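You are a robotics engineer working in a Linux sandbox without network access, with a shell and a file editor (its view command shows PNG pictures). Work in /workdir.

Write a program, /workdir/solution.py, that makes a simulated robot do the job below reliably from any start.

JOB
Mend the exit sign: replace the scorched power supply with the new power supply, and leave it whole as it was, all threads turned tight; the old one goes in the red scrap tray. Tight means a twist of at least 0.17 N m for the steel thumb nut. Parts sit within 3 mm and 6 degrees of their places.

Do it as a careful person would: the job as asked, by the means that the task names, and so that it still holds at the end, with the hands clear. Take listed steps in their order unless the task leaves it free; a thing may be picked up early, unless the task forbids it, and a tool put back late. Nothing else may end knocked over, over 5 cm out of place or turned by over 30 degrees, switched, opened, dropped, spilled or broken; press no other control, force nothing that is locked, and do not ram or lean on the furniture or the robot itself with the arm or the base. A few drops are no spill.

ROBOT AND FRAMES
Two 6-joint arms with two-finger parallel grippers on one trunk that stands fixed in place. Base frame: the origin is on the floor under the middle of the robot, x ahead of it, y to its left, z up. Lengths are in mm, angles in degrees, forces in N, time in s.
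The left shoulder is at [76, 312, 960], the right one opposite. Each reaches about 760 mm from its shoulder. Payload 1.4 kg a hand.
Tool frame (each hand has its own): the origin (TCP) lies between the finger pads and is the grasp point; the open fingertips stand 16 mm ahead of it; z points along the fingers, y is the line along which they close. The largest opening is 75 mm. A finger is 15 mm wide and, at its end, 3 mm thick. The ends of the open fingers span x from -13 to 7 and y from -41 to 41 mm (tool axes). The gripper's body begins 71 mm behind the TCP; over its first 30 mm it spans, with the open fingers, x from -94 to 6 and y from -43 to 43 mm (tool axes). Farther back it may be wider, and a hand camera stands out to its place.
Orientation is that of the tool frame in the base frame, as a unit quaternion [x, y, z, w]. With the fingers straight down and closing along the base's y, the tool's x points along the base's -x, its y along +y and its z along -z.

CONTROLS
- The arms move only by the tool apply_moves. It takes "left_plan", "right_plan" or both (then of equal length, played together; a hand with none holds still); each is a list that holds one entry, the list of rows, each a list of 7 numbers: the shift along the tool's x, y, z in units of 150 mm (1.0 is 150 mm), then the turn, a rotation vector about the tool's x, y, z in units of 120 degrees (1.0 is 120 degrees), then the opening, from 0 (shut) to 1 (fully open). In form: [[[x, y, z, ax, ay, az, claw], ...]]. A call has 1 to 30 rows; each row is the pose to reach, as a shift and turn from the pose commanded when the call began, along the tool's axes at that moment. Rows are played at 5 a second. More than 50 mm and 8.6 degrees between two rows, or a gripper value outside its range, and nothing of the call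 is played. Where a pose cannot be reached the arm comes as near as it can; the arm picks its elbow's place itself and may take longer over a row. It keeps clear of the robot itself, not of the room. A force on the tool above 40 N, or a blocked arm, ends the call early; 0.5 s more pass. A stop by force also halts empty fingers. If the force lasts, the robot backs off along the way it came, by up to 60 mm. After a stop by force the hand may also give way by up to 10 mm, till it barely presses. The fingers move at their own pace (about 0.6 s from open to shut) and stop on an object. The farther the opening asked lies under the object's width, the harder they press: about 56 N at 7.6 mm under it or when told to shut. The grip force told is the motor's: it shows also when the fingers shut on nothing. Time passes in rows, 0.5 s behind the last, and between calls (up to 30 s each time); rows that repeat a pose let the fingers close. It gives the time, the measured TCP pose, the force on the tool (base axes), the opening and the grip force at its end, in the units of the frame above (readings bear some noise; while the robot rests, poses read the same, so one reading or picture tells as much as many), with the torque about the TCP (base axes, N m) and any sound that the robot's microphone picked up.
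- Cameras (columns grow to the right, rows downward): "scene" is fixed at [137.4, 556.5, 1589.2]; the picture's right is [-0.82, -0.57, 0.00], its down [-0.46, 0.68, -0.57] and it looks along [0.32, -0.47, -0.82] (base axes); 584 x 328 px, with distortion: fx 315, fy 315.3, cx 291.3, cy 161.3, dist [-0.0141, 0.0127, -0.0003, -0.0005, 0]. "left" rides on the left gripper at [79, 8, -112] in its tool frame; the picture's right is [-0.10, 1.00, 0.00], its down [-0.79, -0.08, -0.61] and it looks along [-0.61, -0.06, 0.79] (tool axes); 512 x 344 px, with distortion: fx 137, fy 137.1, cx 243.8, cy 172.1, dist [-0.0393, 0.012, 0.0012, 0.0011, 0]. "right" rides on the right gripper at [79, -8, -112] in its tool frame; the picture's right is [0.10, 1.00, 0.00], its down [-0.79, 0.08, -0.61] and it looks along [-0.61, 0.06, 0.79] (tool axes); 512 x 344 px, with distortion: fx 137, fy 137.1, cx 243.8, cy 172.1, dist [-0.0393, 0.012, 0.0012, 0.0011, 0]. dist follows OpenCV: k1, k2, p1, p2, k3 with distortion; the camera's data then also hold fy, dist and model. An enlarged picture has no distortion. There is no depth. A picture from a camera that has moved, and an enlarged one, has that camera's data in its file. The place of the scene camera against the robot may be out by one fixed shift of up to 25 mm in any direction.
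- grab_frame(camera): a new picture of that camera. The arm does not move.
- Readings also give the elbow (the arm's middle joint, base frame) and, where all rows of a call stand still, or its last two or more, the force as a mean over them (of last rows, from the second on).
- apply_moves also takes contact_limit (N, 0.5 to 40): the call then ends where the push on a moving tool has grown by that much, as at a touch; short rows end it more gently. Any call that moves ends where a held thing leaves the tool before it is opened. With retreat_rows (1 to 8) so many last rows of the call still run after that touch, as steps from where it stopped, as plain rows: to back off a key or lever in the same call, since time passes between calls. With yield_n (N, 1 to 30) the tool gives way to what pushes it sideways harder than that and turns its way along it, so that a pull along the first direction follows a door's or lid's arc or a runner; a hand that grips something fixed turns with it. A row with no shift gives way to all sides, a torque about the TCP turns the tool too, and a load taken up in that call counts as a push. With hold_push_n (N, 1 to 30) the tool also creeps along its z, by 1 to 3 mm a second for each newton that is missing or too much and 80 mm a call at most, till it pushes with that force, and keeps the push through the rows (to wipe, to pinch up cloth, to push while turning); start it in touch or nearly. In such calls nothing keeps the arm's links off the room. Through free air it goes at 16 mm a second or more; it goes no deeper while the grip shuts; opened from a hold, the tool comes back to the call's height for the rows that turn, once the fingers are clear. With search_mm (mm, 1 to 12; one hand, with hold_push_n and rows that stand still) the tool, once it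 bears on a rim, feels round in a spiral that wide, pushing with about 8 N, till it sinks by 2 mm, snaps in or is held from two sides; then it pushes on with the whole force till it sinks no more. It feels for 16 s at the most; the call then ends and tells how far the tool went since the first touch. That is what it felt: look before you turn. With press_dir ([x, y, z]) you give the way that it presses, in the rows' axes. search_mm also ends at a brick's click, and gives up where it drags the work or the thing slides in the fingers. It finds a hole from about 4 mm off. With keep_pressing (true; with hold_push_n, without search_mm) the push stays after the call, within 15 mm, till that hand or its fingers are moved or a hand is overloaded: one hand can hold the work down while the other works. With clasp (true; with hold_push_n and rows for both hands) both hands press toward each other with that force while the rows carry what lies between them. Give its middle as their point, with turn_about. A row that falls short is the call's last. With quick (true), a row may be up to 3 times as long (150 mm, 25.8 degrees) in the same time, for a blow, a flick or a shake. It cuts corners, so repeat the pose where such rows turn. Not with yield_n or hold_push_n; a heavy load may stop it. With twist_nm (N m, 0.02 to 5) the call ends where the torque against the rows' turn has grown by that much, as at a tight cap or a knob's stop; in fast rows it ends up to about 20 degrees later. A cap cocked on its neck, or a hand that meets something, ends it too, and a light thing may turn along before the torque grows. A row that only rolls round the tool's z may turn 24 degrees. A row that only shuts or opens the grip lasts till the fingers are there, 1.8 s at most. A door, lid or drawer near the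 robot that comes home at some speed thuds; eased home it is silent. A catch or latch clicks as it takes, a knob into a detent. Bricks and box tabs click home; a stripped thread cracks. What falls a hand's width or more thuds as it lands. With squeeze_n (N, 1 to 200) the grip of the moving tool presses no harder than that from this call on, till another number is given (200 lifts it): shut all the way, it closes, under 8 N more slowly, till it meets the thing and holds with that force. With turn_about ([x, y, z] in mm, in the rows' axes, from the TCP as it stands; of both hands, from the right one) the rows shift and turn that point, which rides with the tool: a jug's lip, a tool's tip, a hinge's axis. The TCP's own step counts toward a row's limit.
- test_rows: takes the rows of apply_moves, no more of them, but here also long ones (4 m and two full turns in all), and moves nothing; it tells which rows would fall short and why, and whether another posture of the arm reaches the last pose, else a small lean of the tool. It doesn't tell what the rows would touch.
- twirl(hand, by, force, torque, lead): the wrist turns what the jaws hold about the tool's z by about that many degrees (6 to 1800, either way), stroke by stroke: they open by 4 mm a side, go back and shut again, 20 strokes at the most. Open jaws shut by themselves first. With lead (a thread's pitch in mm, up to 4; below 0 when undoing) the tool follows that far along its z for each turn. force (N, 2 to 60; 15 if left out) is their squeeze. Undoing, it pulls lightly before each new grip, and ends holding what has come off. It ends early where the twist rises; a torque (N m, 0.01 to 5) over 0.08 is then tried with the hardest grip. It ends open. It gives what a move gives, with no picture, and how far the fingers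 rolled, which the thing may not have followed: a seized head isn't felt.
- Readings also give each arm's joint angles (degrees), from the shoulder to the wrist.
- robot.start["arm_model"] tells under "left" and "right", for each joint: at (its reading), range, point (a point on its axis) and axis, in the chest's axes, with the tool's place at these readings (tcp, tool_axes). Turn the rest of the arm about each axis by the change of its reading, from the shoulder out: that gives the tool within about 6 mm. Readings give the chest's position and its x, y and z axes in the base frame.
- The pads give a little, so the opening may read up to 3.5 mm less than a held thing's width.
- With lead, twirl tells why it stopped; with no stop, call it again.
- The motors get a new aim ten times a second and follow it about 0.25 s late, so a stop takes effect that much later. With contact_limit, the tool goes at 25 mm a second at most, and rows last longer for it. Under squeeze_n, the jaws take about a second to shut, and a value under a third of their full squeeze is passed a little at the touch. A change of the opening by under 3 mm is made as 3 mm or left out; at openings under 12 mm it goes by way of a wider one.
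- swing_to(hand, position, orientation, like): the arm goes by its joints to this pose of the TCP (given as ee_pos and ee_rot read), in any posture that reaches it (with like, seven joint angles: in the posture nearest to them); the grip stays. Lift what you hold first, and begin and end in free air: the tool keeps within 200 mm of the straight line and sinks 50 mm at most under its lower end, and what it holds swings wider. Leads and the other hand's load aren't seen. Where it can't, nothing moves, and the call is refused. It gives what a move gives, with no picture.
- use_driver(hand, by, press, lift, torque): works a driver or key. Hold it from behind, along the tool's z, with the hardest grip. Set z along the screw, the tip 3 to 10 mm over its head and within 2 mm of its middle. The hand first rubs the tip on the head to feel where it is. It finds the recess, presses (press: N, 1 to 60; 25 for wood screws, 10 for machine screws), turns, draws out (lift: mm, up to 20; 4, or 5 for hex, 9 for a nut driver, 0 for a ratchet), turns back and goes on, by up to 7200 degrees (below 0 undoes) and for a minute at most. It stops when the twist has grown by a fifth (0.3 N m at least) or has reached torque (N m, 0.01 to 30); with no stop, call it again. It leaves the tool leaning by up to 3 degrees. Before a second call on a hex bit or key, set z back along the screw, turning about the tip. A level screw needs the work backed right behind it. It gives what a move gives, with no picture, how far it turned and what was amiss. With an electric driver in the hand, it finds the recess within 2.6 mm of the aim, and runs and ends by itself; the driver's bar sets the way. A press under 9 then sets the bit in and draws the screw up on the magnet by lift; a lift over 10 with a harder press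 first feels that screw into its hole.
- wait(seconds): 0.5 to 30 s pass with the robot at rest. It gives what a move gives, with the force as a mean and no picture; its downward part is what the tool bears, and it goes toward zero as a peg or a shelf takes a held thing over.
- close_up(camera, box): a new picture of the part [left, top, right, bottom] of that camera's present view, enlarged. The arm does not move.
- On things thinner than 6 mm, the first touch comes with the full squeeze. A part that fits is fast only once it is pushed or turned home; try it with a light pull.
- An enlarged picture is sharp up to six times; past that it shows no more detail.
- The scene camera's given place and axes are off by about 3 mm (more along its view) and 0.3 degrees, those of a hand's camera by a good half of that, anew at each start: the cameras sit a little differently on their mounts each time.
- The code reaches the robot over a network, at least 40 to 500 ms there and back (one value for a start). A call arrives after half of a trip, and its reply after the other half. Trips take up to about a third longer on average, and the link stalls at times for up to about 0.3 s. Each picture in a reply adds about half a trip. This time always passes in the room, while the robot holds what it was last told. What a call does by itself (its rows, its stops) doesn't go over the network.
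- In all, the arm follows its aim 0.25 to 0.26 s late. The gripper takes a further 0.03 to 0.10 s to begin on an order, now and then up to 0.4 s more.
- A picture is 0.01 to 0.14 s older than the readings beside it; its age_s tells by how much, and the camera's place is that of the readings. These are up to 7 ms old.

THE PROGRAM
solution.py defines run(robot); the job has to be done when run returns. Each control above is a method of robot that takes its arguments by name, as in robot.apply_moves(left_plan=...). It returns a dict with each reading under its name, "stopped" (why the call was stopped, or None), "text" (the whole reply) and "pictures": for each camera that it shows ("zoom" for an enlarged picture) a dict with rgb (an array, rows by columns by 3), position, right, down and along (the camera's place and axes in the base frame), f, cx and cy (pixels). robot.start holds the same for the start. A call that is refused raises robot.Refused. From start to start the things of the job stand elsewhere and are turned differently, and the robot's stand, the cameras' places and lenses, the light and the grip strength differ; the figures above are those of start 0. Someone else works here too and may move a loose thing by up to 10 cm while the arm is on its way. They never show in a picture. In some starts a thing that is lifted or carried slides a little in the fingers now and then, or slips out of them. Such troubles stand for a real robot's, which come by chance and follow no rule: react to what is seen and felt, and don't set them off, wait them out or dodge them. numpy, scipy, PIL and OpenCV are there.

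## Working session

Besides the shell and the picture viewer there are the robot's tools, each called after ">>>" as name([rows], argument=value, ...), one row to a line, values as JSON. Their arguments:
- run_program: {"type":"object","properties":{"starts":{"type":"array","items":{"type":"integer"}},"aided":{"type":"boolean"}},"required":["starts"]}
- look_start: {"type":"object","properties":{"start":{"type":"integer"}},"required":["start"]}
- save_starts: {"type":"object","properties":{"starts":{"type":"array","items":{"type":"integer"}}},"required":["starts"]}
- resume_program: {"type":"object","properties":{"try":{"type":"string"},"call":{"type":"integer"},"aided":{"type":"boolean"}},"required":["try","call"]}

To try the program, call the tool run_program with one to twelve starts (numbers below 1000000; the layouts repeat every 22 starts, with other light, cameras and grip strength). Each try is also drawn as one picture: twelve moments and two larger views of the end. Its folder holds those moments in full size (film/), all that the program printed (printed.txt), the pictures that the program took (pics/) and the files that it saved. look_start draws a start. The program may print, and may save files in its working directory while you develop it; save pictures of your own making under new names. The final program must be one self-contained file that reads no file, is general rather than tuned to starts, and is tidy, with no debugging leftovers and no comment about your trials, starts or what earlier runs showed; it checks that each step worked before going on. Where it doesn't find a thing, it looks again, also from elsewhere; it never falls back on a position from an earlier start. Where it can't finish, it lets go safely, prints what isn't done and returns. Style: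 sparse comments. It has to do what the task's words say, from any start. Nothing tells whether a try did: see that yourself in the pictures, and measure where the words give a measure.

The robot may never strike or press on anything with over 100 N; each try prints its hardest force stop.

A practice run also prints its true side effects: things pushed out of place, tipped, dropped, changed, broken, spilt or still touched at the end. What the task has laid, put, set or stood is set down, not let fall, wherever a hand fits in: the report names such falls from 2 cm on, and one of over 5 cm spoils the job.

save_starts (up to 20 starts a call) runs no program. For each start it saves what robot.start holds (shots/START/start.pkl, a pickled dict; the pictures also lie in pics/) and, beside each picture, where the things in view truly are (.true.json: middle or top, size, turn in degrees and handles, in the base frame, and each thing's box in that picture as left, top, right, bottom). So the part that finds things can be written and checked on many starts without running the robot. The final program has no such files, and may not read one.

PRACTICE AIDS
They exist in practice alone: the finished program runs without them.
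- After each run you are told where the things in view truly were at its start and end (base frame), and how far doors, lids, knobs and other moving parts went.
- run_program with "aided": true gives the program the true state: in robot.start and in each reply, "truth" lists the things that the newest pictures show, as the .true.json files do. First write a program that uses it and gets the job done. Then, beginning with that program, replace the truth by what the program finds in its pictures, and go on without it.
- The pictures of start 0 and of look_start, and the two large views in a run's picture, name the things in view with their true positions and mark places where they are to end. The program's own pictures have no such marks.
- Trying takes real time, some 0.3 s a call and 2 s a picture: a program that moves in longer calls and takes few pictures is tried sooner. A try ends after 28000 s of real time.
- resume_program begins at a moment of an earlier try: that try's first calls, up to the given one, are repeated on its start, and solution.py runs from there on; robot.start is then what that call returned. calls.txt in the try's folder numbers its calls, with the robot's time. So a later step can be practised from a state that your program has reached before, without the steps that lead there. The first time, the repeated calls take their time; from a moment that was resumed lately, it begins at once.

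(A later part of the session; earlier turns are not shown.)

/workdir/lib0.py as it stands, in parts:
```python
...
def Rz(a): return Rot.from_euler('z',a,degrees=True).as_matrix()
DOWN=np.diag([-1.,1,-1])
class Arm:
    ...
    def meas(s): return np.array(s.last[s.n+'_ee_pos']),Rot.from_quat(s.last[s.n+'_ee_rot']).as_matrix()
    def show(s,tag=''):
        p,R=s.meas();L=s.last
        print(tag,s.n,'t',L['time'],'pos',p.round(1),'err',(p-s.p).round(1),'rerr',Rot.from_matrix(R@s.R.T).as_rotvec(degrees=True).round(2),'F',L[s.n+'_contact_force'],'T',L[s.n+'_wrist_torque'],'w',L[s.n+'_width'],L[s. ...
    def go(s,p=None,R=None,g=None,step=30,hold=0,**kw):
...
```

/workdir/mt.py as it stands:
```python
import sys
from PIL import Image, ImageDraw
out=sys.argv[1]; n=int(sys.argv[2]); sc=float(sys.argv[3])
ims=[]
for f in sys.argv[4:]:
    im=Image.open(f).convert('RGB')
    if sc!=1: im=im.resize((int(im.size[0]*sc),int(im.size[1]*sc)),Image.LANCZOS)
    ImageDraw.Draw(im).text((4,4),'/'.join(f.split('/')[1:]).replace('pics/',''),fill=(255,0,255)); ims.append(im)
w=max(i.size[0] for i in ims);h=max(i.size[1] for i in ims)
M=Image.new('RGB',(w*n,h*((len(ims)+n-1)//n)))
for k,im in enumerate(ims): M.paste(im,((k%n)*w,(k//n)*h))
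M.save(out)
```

View /workdir/tmp/m1.png

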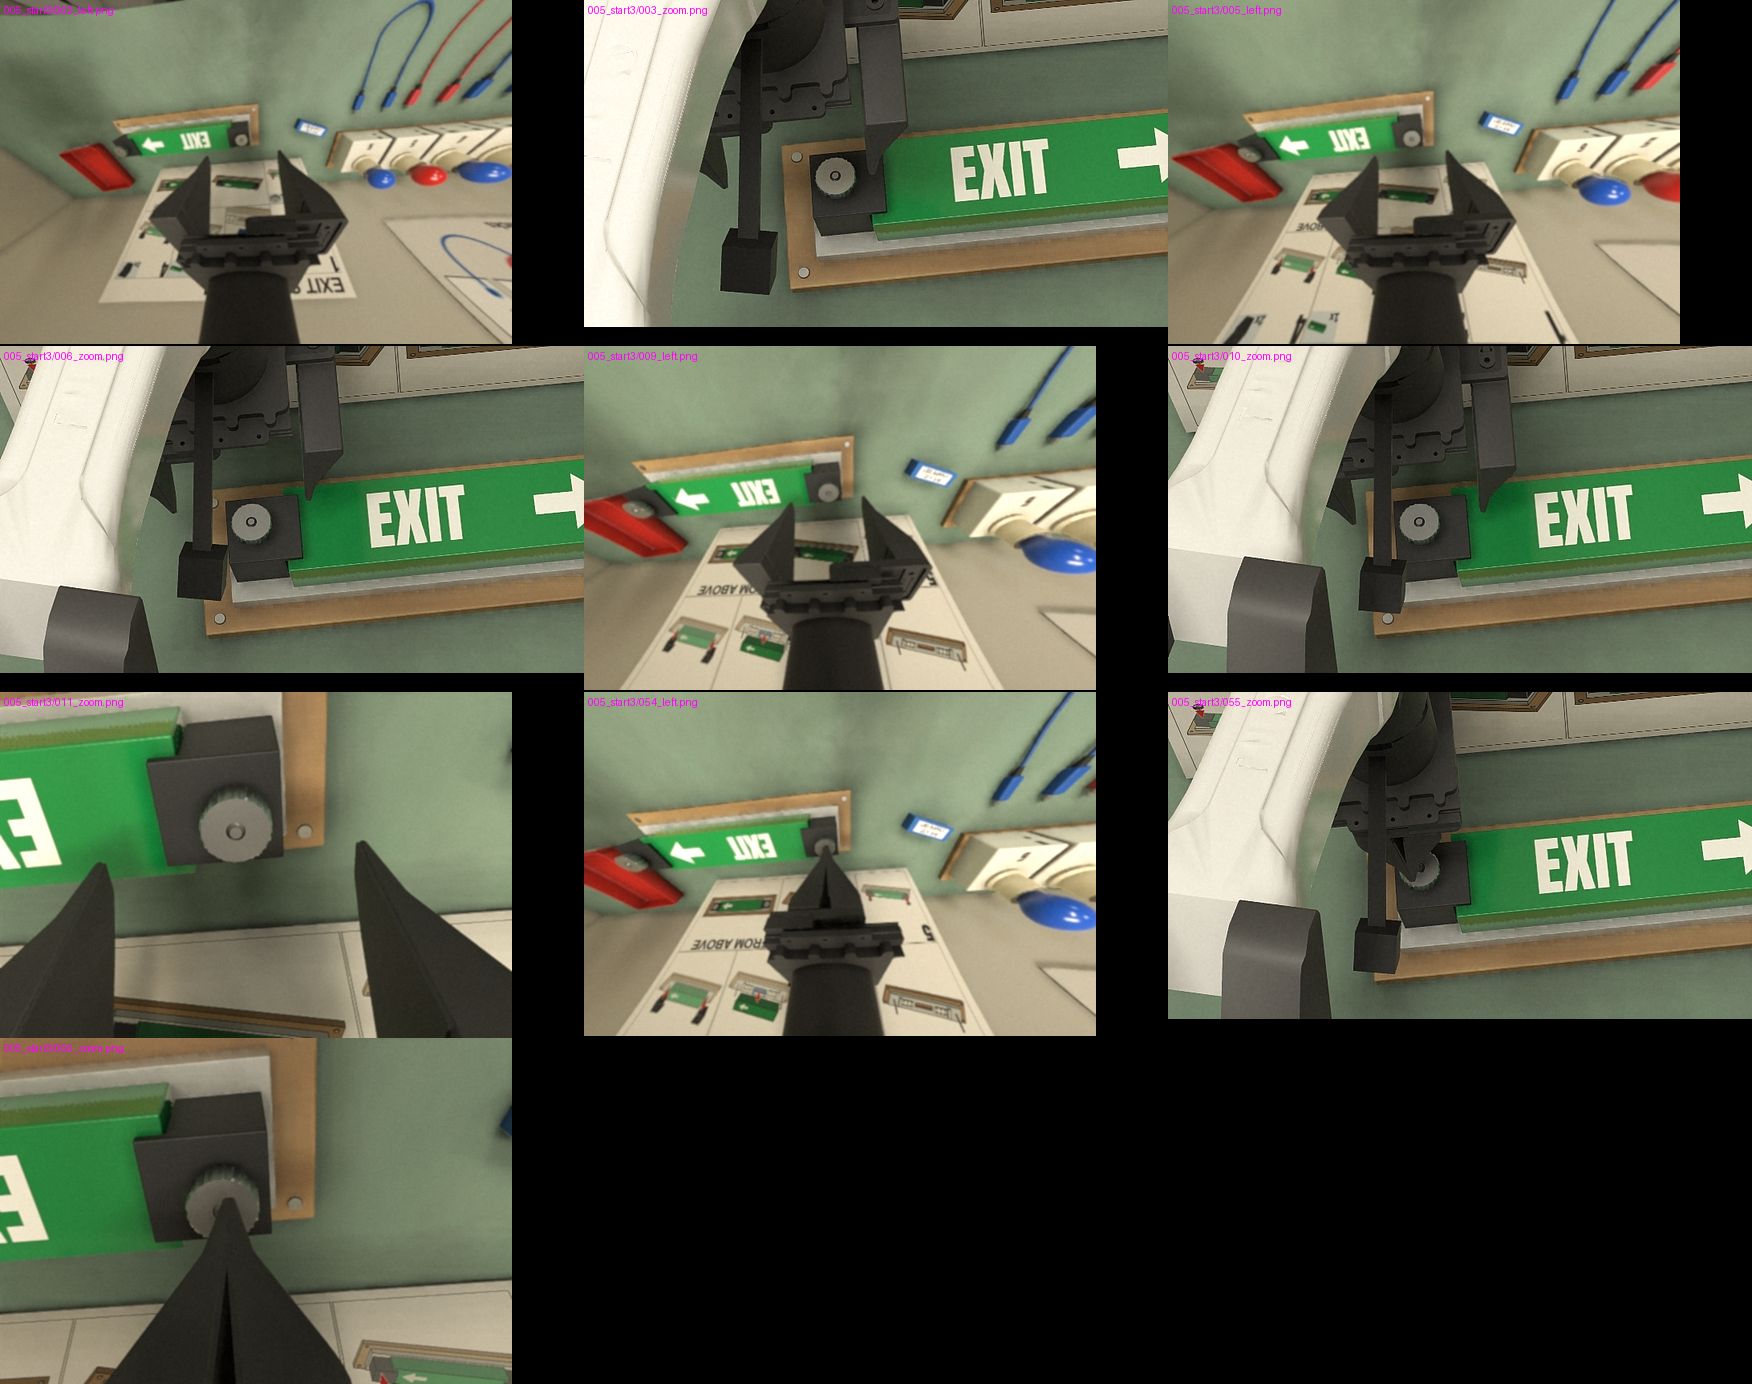

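```bash
cd /workdir; cat > devlog.py <<'E'
import pickle as _pk, time as _tm
class Logged:
    def __init__(s,r):
        s._r=r; s.start=r.start; s.Refused=r.Refused; s._f=open('log.pkl','wb'); s._n=0; s._put('start',{},r.start)
    def _put(s,name,kw,rep):
        d=dict(rep); d['pictures']={c:{a:b for a,b in p.items() if a!='rgb'} for c,p in dict(rep.get('pictures',{})).items()} if name in('start','grab_frame','close_up') else {}
        _pk.dump((s._n,name,kw,d),s._f); s._f.flush(); s._n+=1
        if 'truth' in rep: s.truth=rep['truth']
    def __getattr__(s,name):
        f=getattr(s._r,name)
        def call(**kw):
            try: rep=f(**kw)
            except s.Refused as e:
                s._put(name,kw,{'refused':str(e)}); raise
            s._put(name,kw,rep); return rep
        return call
E
cat lib0.py devlog.py > solution.py; cat >> solution.py <<'E'
def run(robot):
    robot=Logged(robot)
    L=Arm(robot,'left')
    nut=np.array([469.,239,821]);R=Rz(7)@DOWN
    def fine(p,n=3):
        for k in range(n):
            L.go(L.p+(p-L.meas()[0]))
    def pics():
        robot.close_up(camera='left',box=[180,110,320,204])
        robot.close_up(camera='scene',box=[170,110,330,200])
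        print([(t['centre'],t['yaw'],t['tilt']) for t in robot.truth if 'nut' in t['name']])
    r=L.go(nut+[-40,0,150],R)
    print(r['pictures'])
    L.go(nut+[0,0,40],g=0.55);fine(nut+[0,0,25])
    pics()
    L.go(L.p+[0,0,-10]);fine(nut+[0,0,13],2)
    pics()
    for k in range(5):
        r=robot.twirl(hand='left',by=-360,lead=-1.0,force=20)
        print(r['text'] if k==0 else {a:b for a,b in r.items() if a[:5] not in('left_','right','text','truth','chest')})
        L.last=r;L.show()
        pics()
        if r['left_grasp_force']>5:break
    L.go(L.p+[0,0,0]);L.go(L.p+[0,0,30]);pics()
E
```

```text
(no output)
```

>>> run_program(starts=[3], aided=true)

```text
start 3: the program ran to its end; ended at 269 s after 28 calls; force stops 0; side effects: exit clamp is still touched; picture: runs/006_start3/film.png
truly, at the start (base frame, mm): green sign hood middle [484.0, 106.0, 790.0], turned -83.0 degrees; black end clamp middle [470.0, 233.0, 793.0], turned -83.0 degrees; black end clamp middle [499.0, -21.0, 793.0], turned 97.0 degrees; new power supply middle [465.0, 407.0, 758.0], turned 77.0 degrees; steel thumb nut middle [469.0, 239.0, 821.0], turned -83.0 degrees; steel thumb nut middle [500.0, -27.0, 821.0], turned -83.0 degrees; scrap tray top [601.0, -185.0, 750.0], turned -77.0 degrees; blue plug lead middle [315.0, 522.0, 749.0]; blue barrel plug middle [405.0, 499.0, 753.0], turned -83.0 degrees; red plug lead middle [302.0, 636.0, 749.0]; blue barrel plug middle [397.0, 565.0, 753.0], turned -83.0 degrees; red barrel plug middle [392.0, 613.0, 753.0], turned -83.0 degrees; red barrel plug middle [384.0, 679.0, 753.0], turned -83.0 degrees; red scrap tray middle [601.0, -185.0, 761.0], turned -77.0 degrees
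truly, at the end (base frame, mm): green sign hood middle [485.0, 106.0, 790.0], turned -83.0 degrees; black end clamp middle [471.0, 235.0, 793.0], turned -76.0 degrees; black end clamp middle [499.0, -21.0, 793.0], turned 97.0 degrees; new power supply middle [465.0, 407.0, 758.0], turned 77.0 degrees; steel thumb nut middle [469.0, 239.0, 821.0], turned 2.0 degrees; steel thumb nut middle [500.0, -27.0, 821.0], turned -83.0 degrees; scrap tray top [601.0, -185.0, 750.0], turned -77.0 degrees; exit sign leaflet middle [633.0, 208.0, 895.0], turned -84.0 degrees; blue barrel plug middle [405.0, 499.0, 753.0], turned -83.0 degrees; blue plug lead middle [315.0, 522.0, 749.0]; blue barrel plug middle [397.0, 565.0, 753.0], turned -83.0 degrees; red barrel plug middle [392.0, 613.0, 753.0], turned -83.0 degrees; red scrap tray middle [601.0, -185.0, 761.0], turned -77.0 degrees; red plug lead middle [302.0, 636.0, 749.0]; red barrel plug middle [384.0, 679.0, 753.0], turned -83.0 degrees
 err [-0.6 -0.5  2.4] rerr [-0.09 -0.46 -0.  ] F [-0.1, 0.2, -0.2] T [-0.05, 0.0, 0.02] w 41.0 0.1 None
[([469.0, 239.0, 821.0], -83.0, 0), ([500.0, -27.0, 821.0], -83.0, 0)]
time: 78.7
left_ee_pos: [470.9, 237.7, 826.6]
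left_ee_rot: [0.799, -0.602, -0.009, 0.001]
left_contact_force: [1.5, -0.1, 0.7]
left_mean force: [1.1, 0.38, 0.41]
left_wrist_torque: [0.0, 0.05, -0.06]
left_width: 74.6
left_grasp_force: 0.0
left_joint angles: [3.1, 35.8, 0.0, 93.0, 52.1, 90.4, 109.1]
left_elbow: [234.0, 291.0, 1174.1]
right_ee_pos: [309.3, -122.6, 998.5]
right_ee_rot: [-0.001, 1.0, 0.005, 0.0]
right_contact_force: [-0.2, 0.2, 0.4]
right_mean force: [0.0, 0.14, 0.0]
right_wrist_torque: [0.02, 0.01, 0.03]
right_width: 75.0
right_grasp_force: 0.1
right_joint angles: [30.9, 15.5, 0.0, 82.7, 81.5, 89.5, 30.9]
right_elbow: [138.0, -252.9, 1214.0]
chest position: [0.1, -0.0, 960.0]
chest axes: [[1.0, 0.0, 0.0], [0.0, 1.0, 0.0], [0.0, 0.0, 1.0]]
fingers rolled: -88.0
strokes: 4
 left t 78.7 pos [470.9 237.7 826.6] err [ 1.8 -2.1 -3.8] rerr [ 1.16  0.2  99.01] F [1.5, -0.1, 0.7] T [0.0, 0.05, -0.06] w 74.6 0.0 None
[([469.0, 239.0, 821.0], 2.0, 0), ([500.0, -27.0, 821.0], -83.0, 0)]
{'stopped': None, 'time': 148.4, 'fingers rolled': -8.0, 'strokes': 3, 'pictures': {}}
 left t 148.4 pos [471.7 238.8 807.9] err [  2.6  -1.  -22.5] rerr [  1.93   1.19 107.07] F [-2.6, -0.4, 0.9] T [-0.05, 0.04, -0.04] w 75.0 0.1 None
[([469.0, 239.0, 821.0], 2.0, 0), ([500.0, -27.0, 821.0], -83.0, 0)]
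{'stopped': None, 'time': 218.1, 'fingers rolled': -3.0, 'strokes': 3, 'pictures': {}}
 left t 218.1 pos [472.  239.3 792.2] err [  2.9  -0.5 -38.2] rerr [  1.65   1.44 107.17] F [-0.7, 0.2, 0.5] T [-0.01, 0.02, -0.04] w 75.0 0.1 None
[([469.0, 239.0, 821.0], 2.0, 0), ([500.0, -27.0, 821.0], -83.0, 0)]
{'stopped': 'the grip shut on nothing', 'time': 261.4, 'fingers rolled': 0.0, 'strokes': 0, 'pictures': {}}
 left t 261.4 pos [477.2 239.4 787. ] err [  8.1  -0.4 -43.4] rerr [  1.09   1.8  107.74] F [-0.4, 0.2, 3.1] T [0.11, -0.13, -0.06] w 59.4 17.6 the grip shut on nothing
[([469.0, 239.0, 821.0], 2.0, 0), ([500.0, -27.0, 821.0], -83.0, 0)]
 left t 267.4 pos [477.3 239.5 787. ] err [  8.2  -0.3 -43.4] rerr [  0.96   1.79 107.49] F [1.4, 1.1, 2.1] T [0.0, -0.1, -0.11] w 58.9 59.6 None
 left t 268.2 pos [475.5 239.3 788.7] err [  6.4  -0.5 -71.7] rerr [  1.62   1.97 107.32] F [-2.2, 0.1, -11.8] T [-0.35, -0.16, -0.1] w 59.0 59.7 None
[([469.0, 239.0, 821.0], 2.0, 0), ([500.0, -27.0, 821.0], -83.0, 0)]
```

```bash
cd /workdir; head -12 runs/006_start3/printed.txt | cut -c1-220;  python3 mt.py tmp/m1.png 4 0.75 $(ls runs/006_start3/pics/*.png | grep -v 000_)
```

```text
 left t 2.8 pos [428.1 242.1 971.5] err [-0.9  3.1  0.5] rerr [-0.21 -0.36 -0.12] F [-4.7, 0.5, -1.5] T [0.03, -0.04, -0.04] w 75.0 0.1 None
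{}
 left t 4.2 pos [468.  239.3 864.6] err [-1.   0.3  3.6] rerr [-0.08 -0.58 -0.  ] F [1.6, -1.2, 0.8] T [0.02, 0.06, 0.01] w 41.0 0.0 None
 left t 5.0 pos [470.3 238.6 846.1] err [ 0.3 -0.1  3.7] rerr [-0.09 -0.46 -0.  ] F [-2.2, 0.4, 1.1] T [-0.03, 0.06, 0.04] w 41.0 0.2 None
 left t 5.9 pos [468.8 238.7 844.7] err [ 0.1 -0.4  2.4] rerr [-0.09 -0.35 -0.  ] F [0.4, 0.6, 0.9] T [0.02, 0.04, 0.0] w 41.0 0.1 None
 left t 6.7 pos [468.6 238.8 844.8] err [-0.3 -0.6  1.2] rerr [-0.09 -0.35 -0.  ] F [-0.2, -0.2, 0.7] T [0.01, -0.03, -0.03] w 41.0 0.1 None
[([469.0, 239.0, 821.0], -83.0, 0), ([500.0, -27.0, 821.0], -83.0, 0)]
 left t 7.9 pos [471.1 239.1 839.3] err [ 2.2 -0.3  5.7] rerr [-0.07 -0.81 -0.  ] F [-0.1, 0.3, 1.9] T [-0.02, 0.03, 0.05] w 41.0 0.1 None
 left t 8.7 pos [466.7 238.5 831.9] err [-0.1 -0.8  3.6] rerr [-0.09 -0.46 -0.12] F [0.6, -1.0, 0.9] T [0.01, 0.04, -0.01] w 41.0 0.1 None
 left t 9.7 pos [468.5 239.3 832.8] err [-0.6 -0.5  2.4] rerr [-0.09 -0.46 -0.  ] F [-0.1, 0.2, -0.2] T [-0.05, 0.0, 0.02] w 41.0 0.1 None
[([469.0, 239.0, 821.0], -83.0, 0), ([500.0, -27.0, 821.0], -83.0, 0)]
time: 78.7
```

View /workdir/tmp/m1.png

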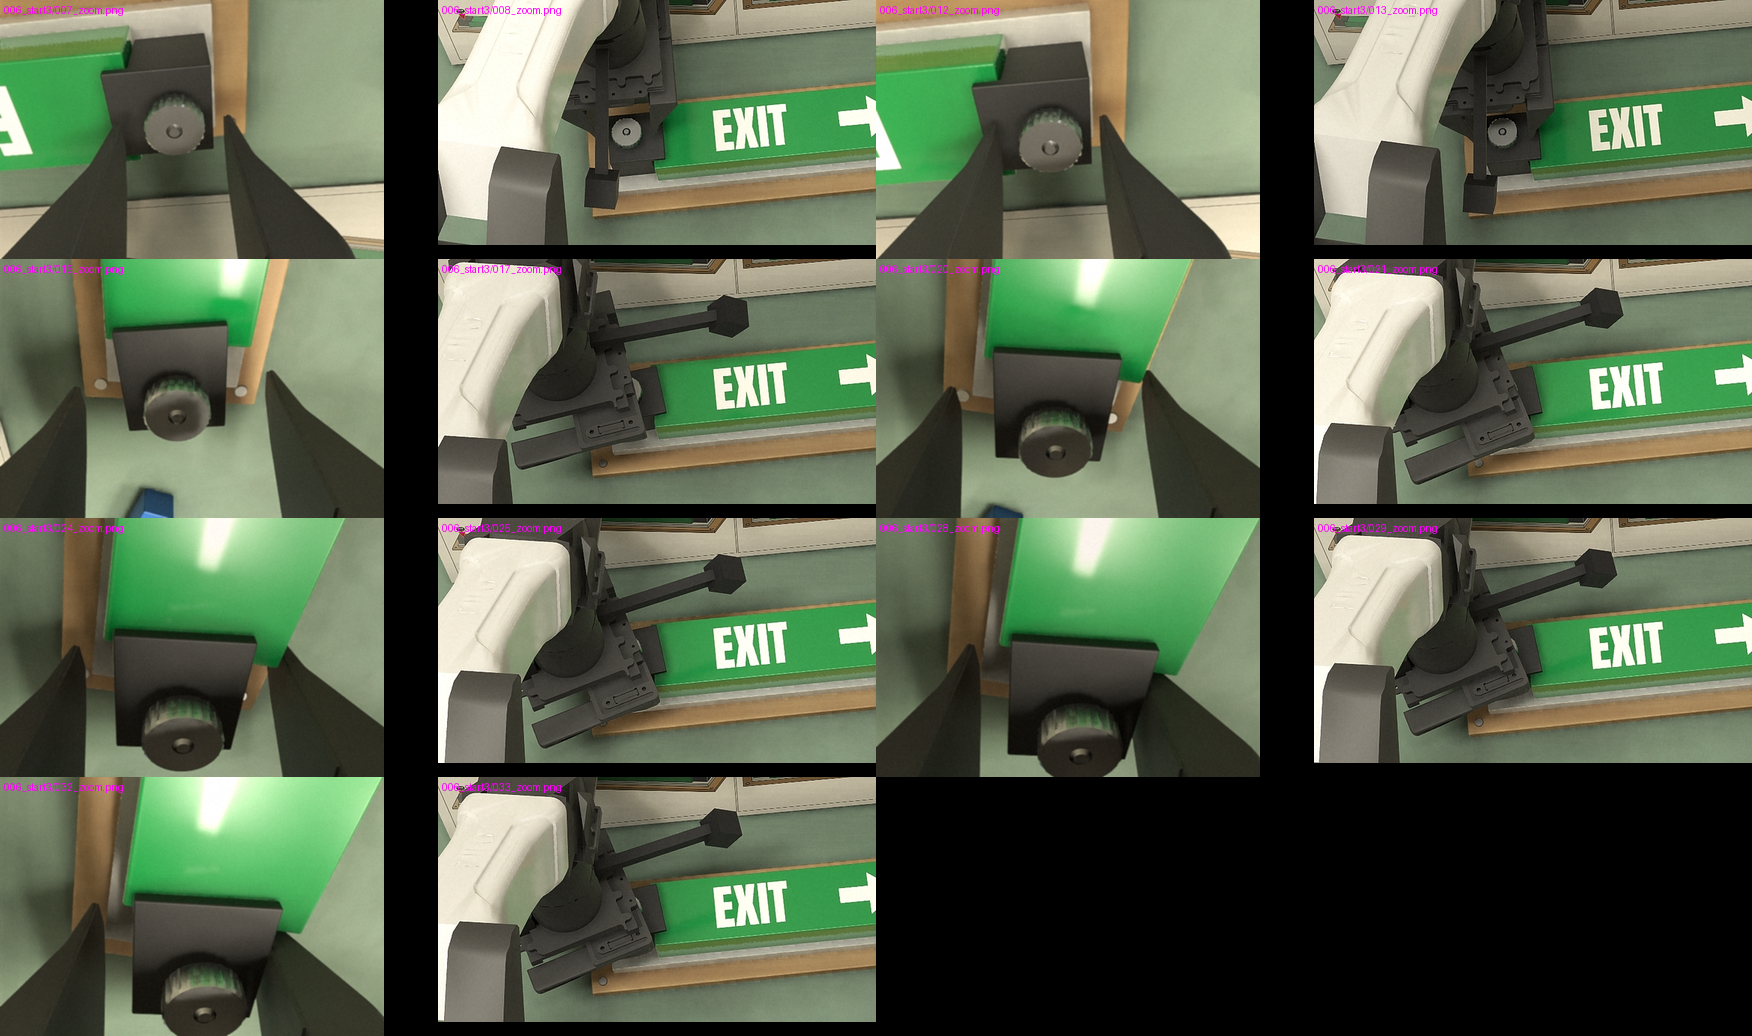

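```bash
cd /workdir; ls runs/006_start3; cat > rl.py <<'E'
import pickle,numpy as np,glob,json
from PIL import Image
from scipy.spatial.transform import Rotation as Rot
np.set_printoptions(precision=2,suppress=True,linewidth=200)
def rdir(n): return glob.glob(f'/workdir/runs/{int(n):03d}_*')[0]
def load(n):
    f=open(rdir(n)+'/log.pkl','rb');L=[]
    while True:
        try:L.append(pickle.load(f))
        except EOFError:return L
def pic(fn):
    p=json.load(open(fn[:-4]+'.json'))
    for k in('position','right','down','along','dist'):
        if k in p:p[k]=np.array(p[k],float)
    p['rgb']=np.array(Image.open(fn).convert('RGB'));return p
E
python3 - <<'E'
from rl import *
L=load(6);m=L[0][3]['arm_model']['left']
def fk(q):
    R=np.eye(3);t=np.zeros(3)
    for a,p,q0,qi in zip(m['axis'],m['point'],m['at'],q):
        a=np.array(a);p=np.array(p)
        if not a.any():continue
        Ri=Rot.from_rotvec(a/np.linalg.norm(a)*np.radians(qi-q0)).as_matrix()
        t=t+R@(p-Ri@p);R=R@Ri
    return R@np.array(m['tcp'])+t,R@np.array(m['tool_axes']).T
for n,name,kw,r in L:
    if 'left_ee_pos' in r:
        p,R=fk(r['left_joint angles']);p=p+[0,0,960]
        Rm=Rot.from_quat(r['left_ee_rot']).as_matrix();pm=np.array(r['left_ee_pos'])
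        print(n,name,R.T@(pm-p),Rot.from_matrix(R.T@Rm).as_rotvec(degrees=True),r['left_width'],r['left_joint angles'])
    for c,pc in r['pictures'].items():
        if np.linalg.norm(pc['position']-pm)<200: print('   cam',Rm.T@(pc['position']-pm),Rm.T@pc['right']*100,Rm.T@pc['along']*100,pc['f'],pc['cx'],pc['cy'])
print(m)
E
```

```text
calls.txt
film
film.png
log.pkl
pics
printed.txt
solution.py
0 start [-0.12 -0.3   0.07] [ 0.13 -0.04 -0.03] 75.0 [-38.9, 4.2, 0.0, 96.5, 78.8, 90.5, -38.7]
   cam [  78.75    6.64 -112.4 ] [-9.9  99.51 -0.23] [-60.84  -5.87  79.14] 137.0 243.8 172.1
1 apply_moves [-0.37 -0.2   0.03] [-0.01 -0.09  0.02] 75.0 [7.2, 32.8, 0.0, 64.1, 82.8, 89.8, 14.1]
2 apply_moves [-0.08  0.   -0.1 ] [0.01 0.01 0.  ] 41.0 [7.0, 44.2, 0.0, 69.6, 65.6, 90.0, 14.0]
3 apply_moves [ 0.22 -0.35  0.25] [0.   0.13 0.  ] 41.0 [7.0, 45.8, 0.0, 71.0, 62.6, 90.0, 14.0]
4 apply_moves [-0.02 -0.49 -0.28] [ 0.07 -0.05  0.  ] 41.0 [7.0, 45.8, 0.0, 71.5, 62.4, 90.0, 14.0]
5 apply_moves [ 0.16 -0.37 -0.38] [ 0.07 -0.05  0.  ] 41.0 [7.0, 45.8, 0.0, 71.5, 62.4, 90.0, 14.0]
   cam [  78.87    6.87 -112.18] [-9.82 99.51 -0.19] [-60.9   -5.87  79.11] 492.7 233.4 228.5
8 apply_moves [-0.31  0.13 -0.07] [-0.03 -0.02  0.  ] 41.0 [7.0, 46.1, 0.0, 72.1, 61.0, 90.0, 14.0]
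9 apply_moves [ 0.27 -0.15 -0.04] [ 0.05 -0.07  0.02] 41.0 [7.1, 46.1, 0.0, 73.9, 59.6, 90.0, 14.0]
10 apply_moves [0.2  0.14 0.44] [0.02 0.03 0.  ] 41.0 [7.0, 46.3, 0.0, 73.2, 60.0, 90.0, 14.0]
   cam [  78.9     6.39 -112.14] [-9.78 99.52 -0.19] [-60.91  -5.83  79.09] 492.7 233.4 228.5
13 twirl [-0.25 -0.31 -0.1 ] [ 0.01 -0.08 -0.01] 74.6 [3.1, 35.8, 0.0, 93.0, 52.1, 90.4, 109.1]
   cam [  79.      7.   -112.27] [-9.82 99.52  0.09] [-60.91  -6.08  79.07] 492.7 233.4 228.5
16 twirl [-0.05  0.19 -0.22] [-0.06  0.02 -0.08] 75.0 [3.1, 37.6, 0.0, 94.7, 49.6, 90.1, 117.1]
   cam [  78.88    6.53 -112.07] [-9.84 99.51  0.03] [-60.97  -6.06  79.03] 492.7 233.4 228.5
19 twirl [-0.08 -0.24 -0.19] [ 0.06 -0.03  0.03] 75.0 [2.9, 39.3, 0.0, 95.9, 46.7, 89.7, 117.1]
   cam [  78.58    6.62 -112.12] [-9.72 99.52 -0.02] [-60.86  -5.93  79.13] 492.7 233.4 228.5
22 twirl [ 0.02 -0.09  0.15] [ 0.03 -0.13 -0.04] 59.4 [2.6, 40.6, 0.0, 95.0, 46.0, 89.1, 117.3]
   cam [  78.73    6.86 -112.13] [-9.92 99.5  -0.  ] [-60.82  -6.06  79.15] 492.7 233.4 228.5
25 apply_moves [0.04 0.13 0.12] [-0.05  0.01  0.02] 58.9 [2.6, 40.6, 0.0, 95.0, 45.9, 89.2, 117.1]
26 apply_moves [ 0.07  0.21 -0.03] [-0.1  -0.01 -0.13] 59.0 [2.7, 40.5, 0.0, 94.7, 46.8, 89.4, 116.9]
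   cam [  78.79    6.71 -112.05] [-9.89 99.51  0.22] [-60.97  -6.24  79.01] 492.7 233.4 228.5
{'at': [-38.85, 4.19, 0.01, 96.53, 78.83, 90.47, -38.68], 'range': [[-148.0, 173.0], [-88.0, 118.0], [0.0, 0.0], [2.0, 175.0], [-88.0, 88.0], [2.0, 178.0], [-118.0, 118.0]], 'point': [[60.0, 300.0, -40.9], [75.6, 312.5, 0.0], [75.6, 312.5, 0.0], [90.6, 324.6, 263.3], [286.8, 482.7, 276.7], [318.0, 507.8, 203.0], [287.2, 483.4, 167.4]], 'axis': [[0.0, 0.0, -1.0], [-0.6273, 0.7788, 0.0], [0.0, 0.0, 0.0], [-0.6273, 0.7788, 0.0], [-0.6273, 0.7788, 0.0], [0.7787, 0.6273, 0.0078], [-0.0009, -0.0113, 0.9999]], 'slides': [False, False, False, False, False, False, False], 'tcp': [243.4, 484.8, 36.3], 'tool_axes': [[-1.0, -0.003, -0.0009], [-0.003, 0.9999, 0.0113], [0.0009, 0.0113, -0.9999]]}
```

```bash
cd /workdir; python3 mt.py tmp/m1.png 2 1.6 runs/006_start3/pics/012_zoom.png runs/004_start3/pics/006_zoom.png runs/006_start3/pics/016_zoom.png runs/005_start3/pics/056_zoom.png
```

```text
(no output)
```

View /workdir/tmp/m1.png

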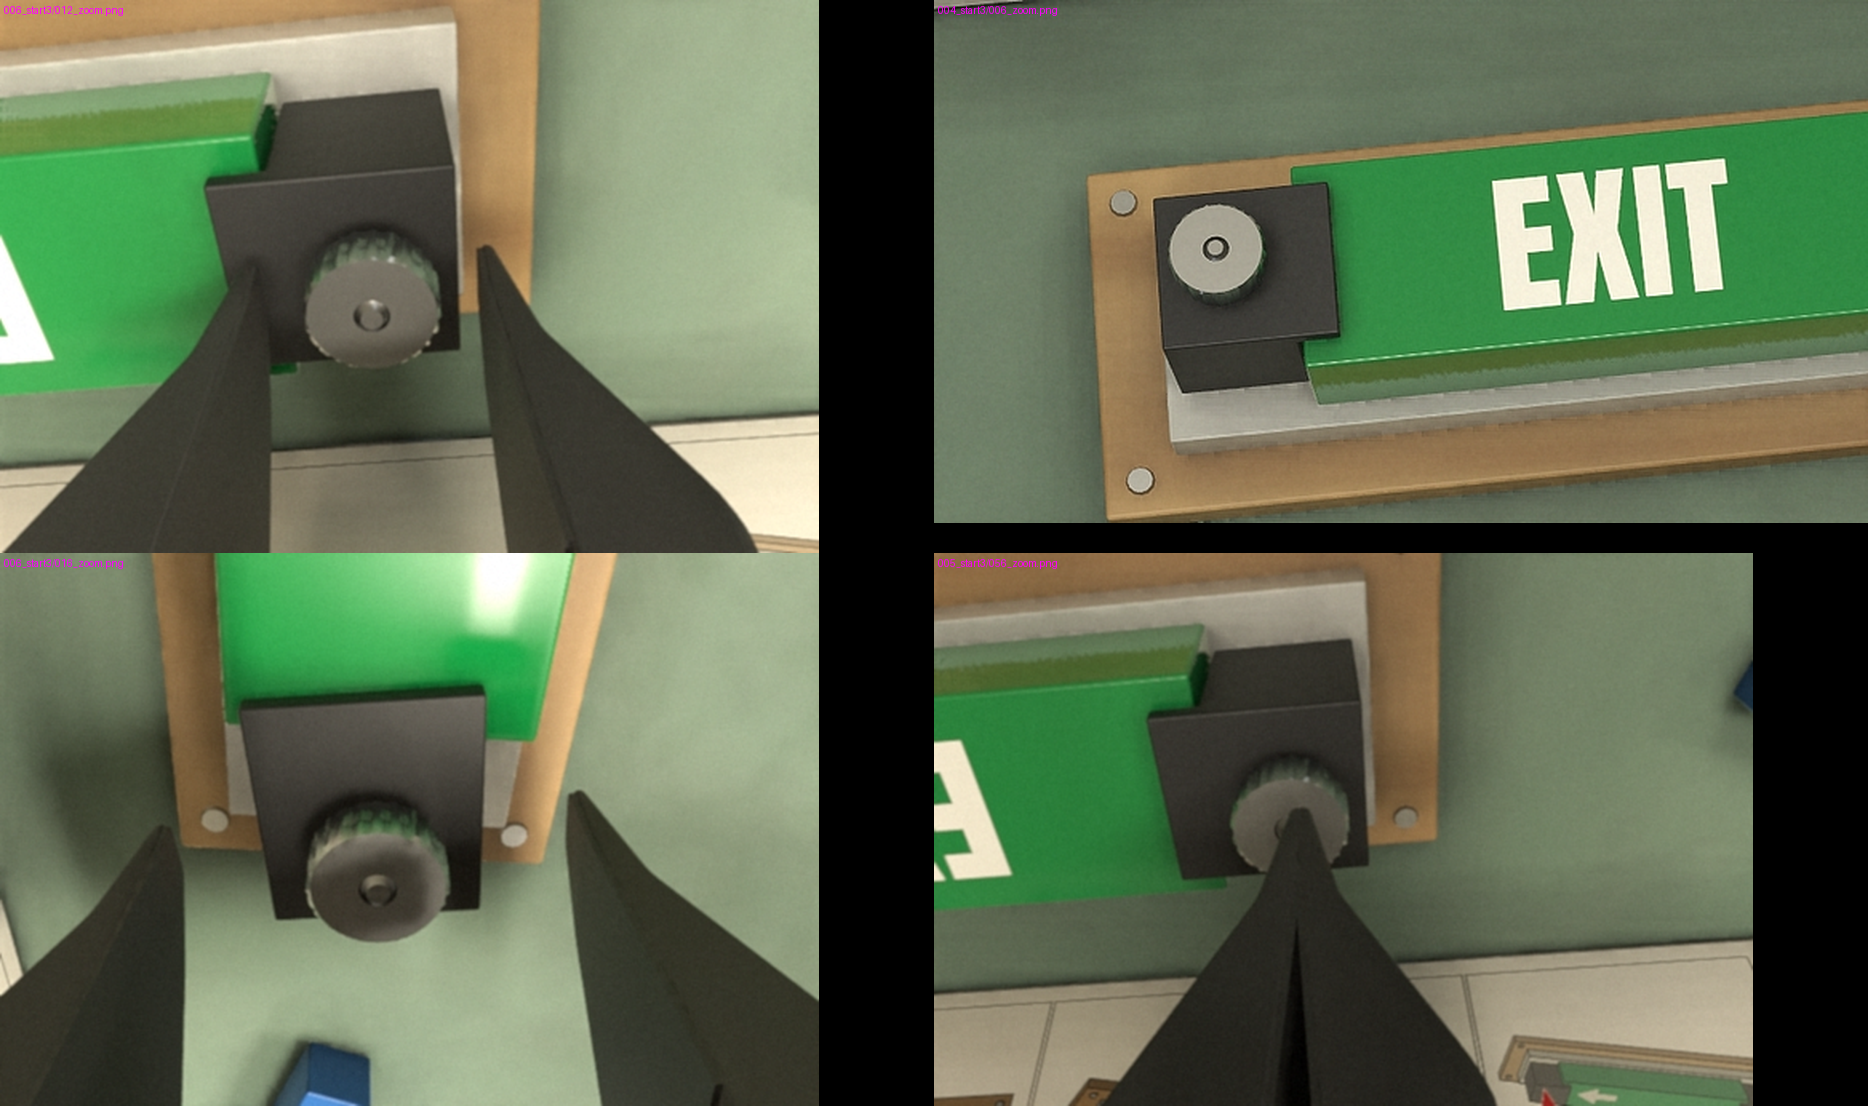

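```bash
cd /workdir; cat > lib1.py <<'E'
import numpy as np, cv2
from scipy.spatial.transform import Rotation as Rot
np.set_printoptions(precision=2,suppress=True,linewidth=200)
def rot(v): return cv2.Rodrigues(np.radians(np.asarray(v,float)))[0]
def rotvec(R): return Rot.from_matrix(R[:3,:3]).as_rotvec(degrees=True)
def pose(p=(0,0,0),R=np.eye(3)):
    T=np.eye(4);T[:3,:3]=R;T[:3,3]=p;return T
def inv(T): return pose(-T[:3,:3].T@T[:3,3],T[:3,:3].T)
def spin(a): return pose(R=rot([0,0,a]))
DOWN=pose(R=np.diag([-1.,1,-1]))
def between(A,B,s): return pose(A[:3,3]+s*(B[:3,3]-A[:3,3]),A[:3,:3]@rot(s*rotvec(inv(A)@B)))
J=[0,1,3,4,5,6]
class Arm:
    def __init__(s,robot,name,model=None):
        s.r=robot;s.n=name;s.last=robot.start
        m=(model or robot.start['arm_model'])[name]
        s.at=np.array(m['at'])[J];s.pt=np.array(m['point'])[J]+[0,0,960];ax=np.array(m['axis'])[J];s.ax=ax/np.linalg.norm(ax,axis=1)[:,None]
        s.range=np.array(m['range'])[J]
        s.home=pose(np.array(m['tcp'])+[0,0,960],Rot.from_matrix(np.array(m['tool_axes']).T).as_matrix())
        s.cmd=s.read();s.g=1.0
        s.d=np.zeros(6);s.h=np.zeros(6)
    def read(s): return pose(s.last[s.n+'_ee_pos'],Rot.from_quat(s.last[s.n+'_ee_rot']).as_matrix())
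    def q(s): return s.ik(s.read(),np.array(s.last[s.n+'_joint angles'])[J])
    def fk(s,q,jac=False):
        T=np.eye(4);A=[];P=[]
        for a,p,d in zip(s.ax,s.pt,q-s.at):
            A.append(T[:3,:3]@a);P.append(T[:3,:3]@p+T[:3,3])
            R=rot(a*d);T=T@pose(p-R@p,R)
        T=T@s.home
        if not jac:return T
        A=np.array(A);return T,np.vstack([np.radians(np.cross(A,T[:3,3]-np.array(P))).T,A.T])
    def ik(s,T,q):
        q=np.array(q,float)
        for _ in range(30):
            F,Jm=s.fk(q,True);e=np.r_[T[:3,3]-F[:3,3],rotvec(T[:3,:3]@F[:3,:3].T)]
            if np.abs(e).max()<1e-3:break
            dq=np.linalg.solve(Jm.T@Jm+1e-6*np.eye(6),Jm.T@e);q+=dq*min(1,20/np.abs(dq).max())
        return q
    def play(s,poses,g=None,**kw):
        g=s.g if g is None else g
        rows=[]
        for T in poses:
            D=inv(s.cmd)@T;rows.append([float(x) for x in(*(D[:3,3]/150),*(rotvec(D)/120),g)])
        s.last=s.r.apply_moves(**{s.n+'_plan':[rows]},**kw);s.cmd=poses[-1];s.g=g
    def line(s,A,B,step=30,turn=8):
        D=inv(A)@B;n=int(max(1,np.ceil(np.linalg.norm(D[:3,3])/step),np.ceil(np.linalg.norm(rotvec(D))/turn)))
        return [between(A,B,k/n) for k in range(1,n+1)]
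    def go(s,T,g=None,step=30,**kw): s.play(s.line(s.cmd,T,step),g,**kw)
    def lag(s): q=s.q();return s.ik(s.cmd,q)-q
    def show(s,tag=''):
        L=s.last;n=s.n
        print(tag,'t',L['time'],'pos',s.read()[:3,3],'q',s.q(),'lag',s.lag(),'F',L[n+'_contact_force'],'T',L[n+'_wrist_torque'],'w',L[n+'_width'],L[n+'_grasp_force'],L['stopped'] or '',*[(k,v) for k,v in L.items() if 'sound' in k])
E
cat lib1.py devlog.py > solution.py; cat >> solution.py <<'E'
def run(robot):
    robot=Logged(robot)
    nuts=sorted([t['centre'] for t in robot.truth if 'nut' in t['name']],key=lambda c:-c[1])
    rng=np.random.default_rng(0)
    for name,nut in zip(('left','right'),nuts):
        A=Arm(robot,name);home=A.cmd
        T=pose(np.array(nut)+[-20,0,90])@DOWN
        A.last=robot.swing_to(hand=name,position=T[:3,3].tolist(),orientation=Rot.from_matrix(T[:3,:3]).as_quat().tolist());A.cmd=T
        A.show('swing')
        q0=A.ik(T,A.q())
        for amp in (2,):
            for sg in (1,-1,1,-1):
                A.go(A.fk(q0+amp*sg));A.show(f'big{sg}')
        q=q0-2
        for k in range(12):
            q=q+0.15;A.go(A.fk(q));A.show('small+')
        for k in range(12):
            q=q-0.15;A.go(A.fk(q));A.show('small-')
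        A.last=robot.wait(seconds=3);A.show('wait')
        A.go(home)
E
```

```text
(no output)
```

>>> run_program(starts=[3,5], aided=true)

```text
start 3: the program crashed; ended at 32 s after 32 calls; force stops 0; side effects: none; picture: runs/007_start3/film.png
truly, at the start (base frame, mm): green sign hood middle [484.0, 106.0, 790.0], turned -83.0 degrees; black end clamp middle [470.0, 233.0, 793.0], turned -83.0 degrees; black end clamp middle [499.0, -21.0, 793.0], turned 97.0 degrees; new power supply middle [465.0, 407.0, 758.0], turned 77.0 degrees; steel thumb nut middle [469.0, 239.0, 821.0], turned -83.0 degrees; steel thumb nut middle [500.0, -27.0, 821.0], turned -83.0 degrees; scrap tray top [601.0, -185.0, 750.0], turned -77.0 degrees; blue plug lead middle [315.0, 522.0, 749.0]; blue barrel plug middle [405.0, 499.0, 753.0], turned -83.0 degrees; red plug lead middle [302.0, 636.0, 749.0]; blue barrel plug middle [397.0, 565.0, 753.0], turned -83.0 degrees; red barrel plug middle [392.0, 613.0, 753.0], turned -83.0 degrees; red barrel plug middle [384.0, 679.0, 753.0], turned -83.0 degrees; red scrap tray middle [601.0, -185.0, 761.0], turned -77.0 degrees
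truly, at the end (base frame, mm): green sign hood middle [484.0, 106.0, 790.0], turned -83.0 degrees; black end clamp middle [470.0, 233.0, 793.0], turned -83.0 degrees; black end clamp middle [499.0, -21.0, 793.0], turned 97.0 degrees; new power supply middle [465.0, 407.0, 758.0], turned 77.0 degrees; steel thumb nut middle [469.0, 239.0, 821.0], turned -83.0 degrees; steel thumb nut middle [500.0, -27.0, 821.0], turned -83.0 degrees; scrap tray top [601.0, -185.0, 750.0], turned -77.0 degrees; blue plug lead middle [315.0, 522.0, 749.0]; blue barrel plug middle [405.0, 499.0, 753.0], turned -83.0 degrees; red plug lead middle [302.0, 636.0, 749.0]; blue barrel plug middle [397.0, 565.0, 753.0], turned -83.0 degrees; red barrel plug middle [392.0, 613.0, 753.0], turned -83.0 degrees; red barrel plug middle [384.0, 679.0, 753.0], turned -83.0 degrees; red scrap tray middle [601.0, -185.0, 761.0], turned -77.0 degrees
.01 -0.04 -0.4  -0.01 -0.28] F [1.8, -0.1, -0.2] T [0.0, -0.03, 0.04] w 75.0 0.0 
small- t 19.3 pos [457.5 241.4 919.1] q [ 7.23 38.12 67.17 72.28 89.03  7.02] lag [-0.15 -0.27  0.12 -0.27  0.02  0.06] F [0.9, -1.1, 0.5] T [0.07, 0.02, 0.05] w 75.0 0.1 
small- t 20.2 pos [460.3 242.7 919.7] q [ 7.03 38.03 67.09 71.77 89.11  7.05] lag [-0.1  -0.34  0.06  0.09 -0.21 -0.12] F [3.7, -0.4, 0.6] T [0.03, 0.03, 0.04] w 75.0 0.2 
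small- t 21.1 pos [460.7 242.6 921.5] q [ 7.   37.99 66.74 72.03 89.01  7.02] lag [-0.22 -0.44  0.25 -0.32 -0.26 -0.24] F [2.8, -0.9, 0.1] T [0.04, 0.03, -0.01] w 75.0 0.0 
small- t 21.9 pos [462.3 242.8 921. ] q [ 6.86 37.98 66.83 71.58 88.82  7.02] lag [-0.23 -0.59  0.02 -0.02 -0.22 -0.39] F [-1.7, -0.2, -0.7] T [0.01, -0.07, 0.03] w 75.0 0.0 
small- t 22.8 pos [462.7 244.2 921.6] q [ 6.62 38.03 66.62 71.73 88.69  6.89] lag [-0.14 -0.78  0.07 -0.32 -0.25 -0.41] F [-0.1, 0.4, -0.9] T [0.01, -0.02, 0.01] w 75.0 0.1 
small- t 23.6 pos [464.2 245.1 922.6] q [ 6.48 38.   66.4  71.63 88.6   6.52] lag [-0.15 -0.91  0.14 -0.37 -0.3  -0.19] F [2.0, -0.7, -0.7] T [0.02, -0.04, 0.02] w 75.0 0.1 
small- t 24.4 pos [464.9 245.6 923.2] q [ 6.41 37.91 66.39 71.51 88.62  6.46] lag [-0.23 -0.97  0.01 -0.4  -0.48 -0.28] F [-1.0, -0.6, -1.0] T [0.06, 0.0, 0.01] w 75.0 0.1 
small- t 25.2 pos [466.  246.3 924. ] q [ 6.08 37.84 66.3  71.37 88.06  6.38] lag [-0.05 -1.05 -0.06 -0.41 -0.07 -0.35] F [-3.9, -0.6, -1.7] T [0.04, -0.05, 0.03] w 75.0 0.0 
wait t 28.8 pos [466.7 246.4 924.7] q [ 6.06 37.9  66.04 71.46 88.08  6.36] lag [-0.03 -1.1   0.2  -0.5  -0.08 -0.34] F [-0.4, 0.3, -1.1] T [0.05, -0.01, 0.01] w 75.0 0.1 
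Traceback (most recent call last):
  File "solution.py", line 76, in run
    A.last=robot.swing_to(hand=name,position=T[:3,3].tolist(),orientation=Rot.from_matrix(T[:3,:3]).as_quat().tolist());A.cmd=T
           ~~~~~~~~~~~~~~^^^^^^^^^^^^^^^^^^^^^^^^^^^^^^^^^^^^^^^^^^^^^^^^^^^^^^^^^^^^^^^^^^^^^^^^^^^^^^^^^^^^^^^^^^^^^^
  File "solution.py", line 64, in call
    try: rep=f(**kw)
             ~^^^^^^
Refused: it found no way there; nothing moved

start 5: the program crashed; ended at 0 s after 1 calls; force stops 0; side effects: none; picture: runs/007_start5/film.png
truly, at the start (base frame, mm): green sign hood middle [508.0, -51.0, 785.0], turned -92.0 degrees; black end clamp middle [512.0, 77.0, 787.0], turned -92.0 degrees; black end clamp middle [504.0, -179.0, 787.0], turned 88.0 degrees; new power supply middle [570.0, 222.0, 753.0], turned 94.0 degrees; steel thumb nut middle [512.0, 83.0, 815.0], turned -92.0 degrees; steel thumb nut middle [504.0, -185.0, 815.0], turned -92.0 degrees; scrap tray top [406.0, -345.0, 745.0], turned -120.0 degrees; blue plug lead middle [401.0, 385.0, 744.0]; red plug lead middle [404.0, 500.0, 744.0]; blue barrel plug middle [489.0, 415.0, 748.0], turned -92.0 degrees; red barrel plug middle [490.0, 464.0, 748.0], turned -92.0 degrees; blue barrel plug middle [487.0, 349.0, 748.0], turned -92.0 degrees; red scrap tray middle [406.0, -345.0, 756.0], turned -120.0 degrees; red barrel plug middle [492.0, 530.0, 748.0], turned -92.0 degrees
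truly, at the end (base frame, mm): green sign hood middle [508.0, -51.0, 785.0], turned -92.0 degrees; black end clamp middle [512.0, 77.0, 787.0], turned -92.0 degrees; black end clamp middle [504.0, -179.0, 787.0], turned 88.0 degrees; new power supply middle [570.0, 222.0, 753.0], turned 94.0 degrees; steel thumb nut middle [512.0, 83.0, 815.0], turned -92.0 degrees; steel thumb nut middle [504.0, -185.0, 815.0], turned -92.0 degrees; scrap tray top [406.0, -345.0, 745.0], turned -120.0 degrees; blue plug lead middle [401.0, 385.0, 744.0]; red plug lead middle [404.0, 500.0, 744.0]; blue barrel plug middle [489.0, 415.0, 748.0], turned -92.0 degrees; red barrel plug middle [490.0, 464.0, 748.0], turned -92.0 degrees; blue barrel plug middle [487.0, 349.0, 748.0], turned -92.0 degrees; red scrap tray middle [406.0, -345.0, 756.0], turned -120.0 degrees; red barrel plug middle [492.0, 530.0, 748.0], turned -92.0 degrees
Traceback (most recent call last):
  File "solution.py", line 76, in run
    A.last=robot.swing_to(hand=name,position=T[:3,3].tolist(),orientation=Rot.from_matrix(T[:3,:3]).as_quat().tolist());A.cmd=T
           ~~~~~~~~~~~~~~^^^^^^^^^^^^^^^^^^^^^^^^^^^^^^^^^^^^^^^^^^^^^^^^^^^^^^^^^^^^^^^^^^^^^^^^^^^^^^^^^^^^^^^^^^^^^^
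  File "solution.py", line 64, in call
    try: rep=f(**kw)
             ~^^^^^^
Refused: it found no way there; nothing moved
```

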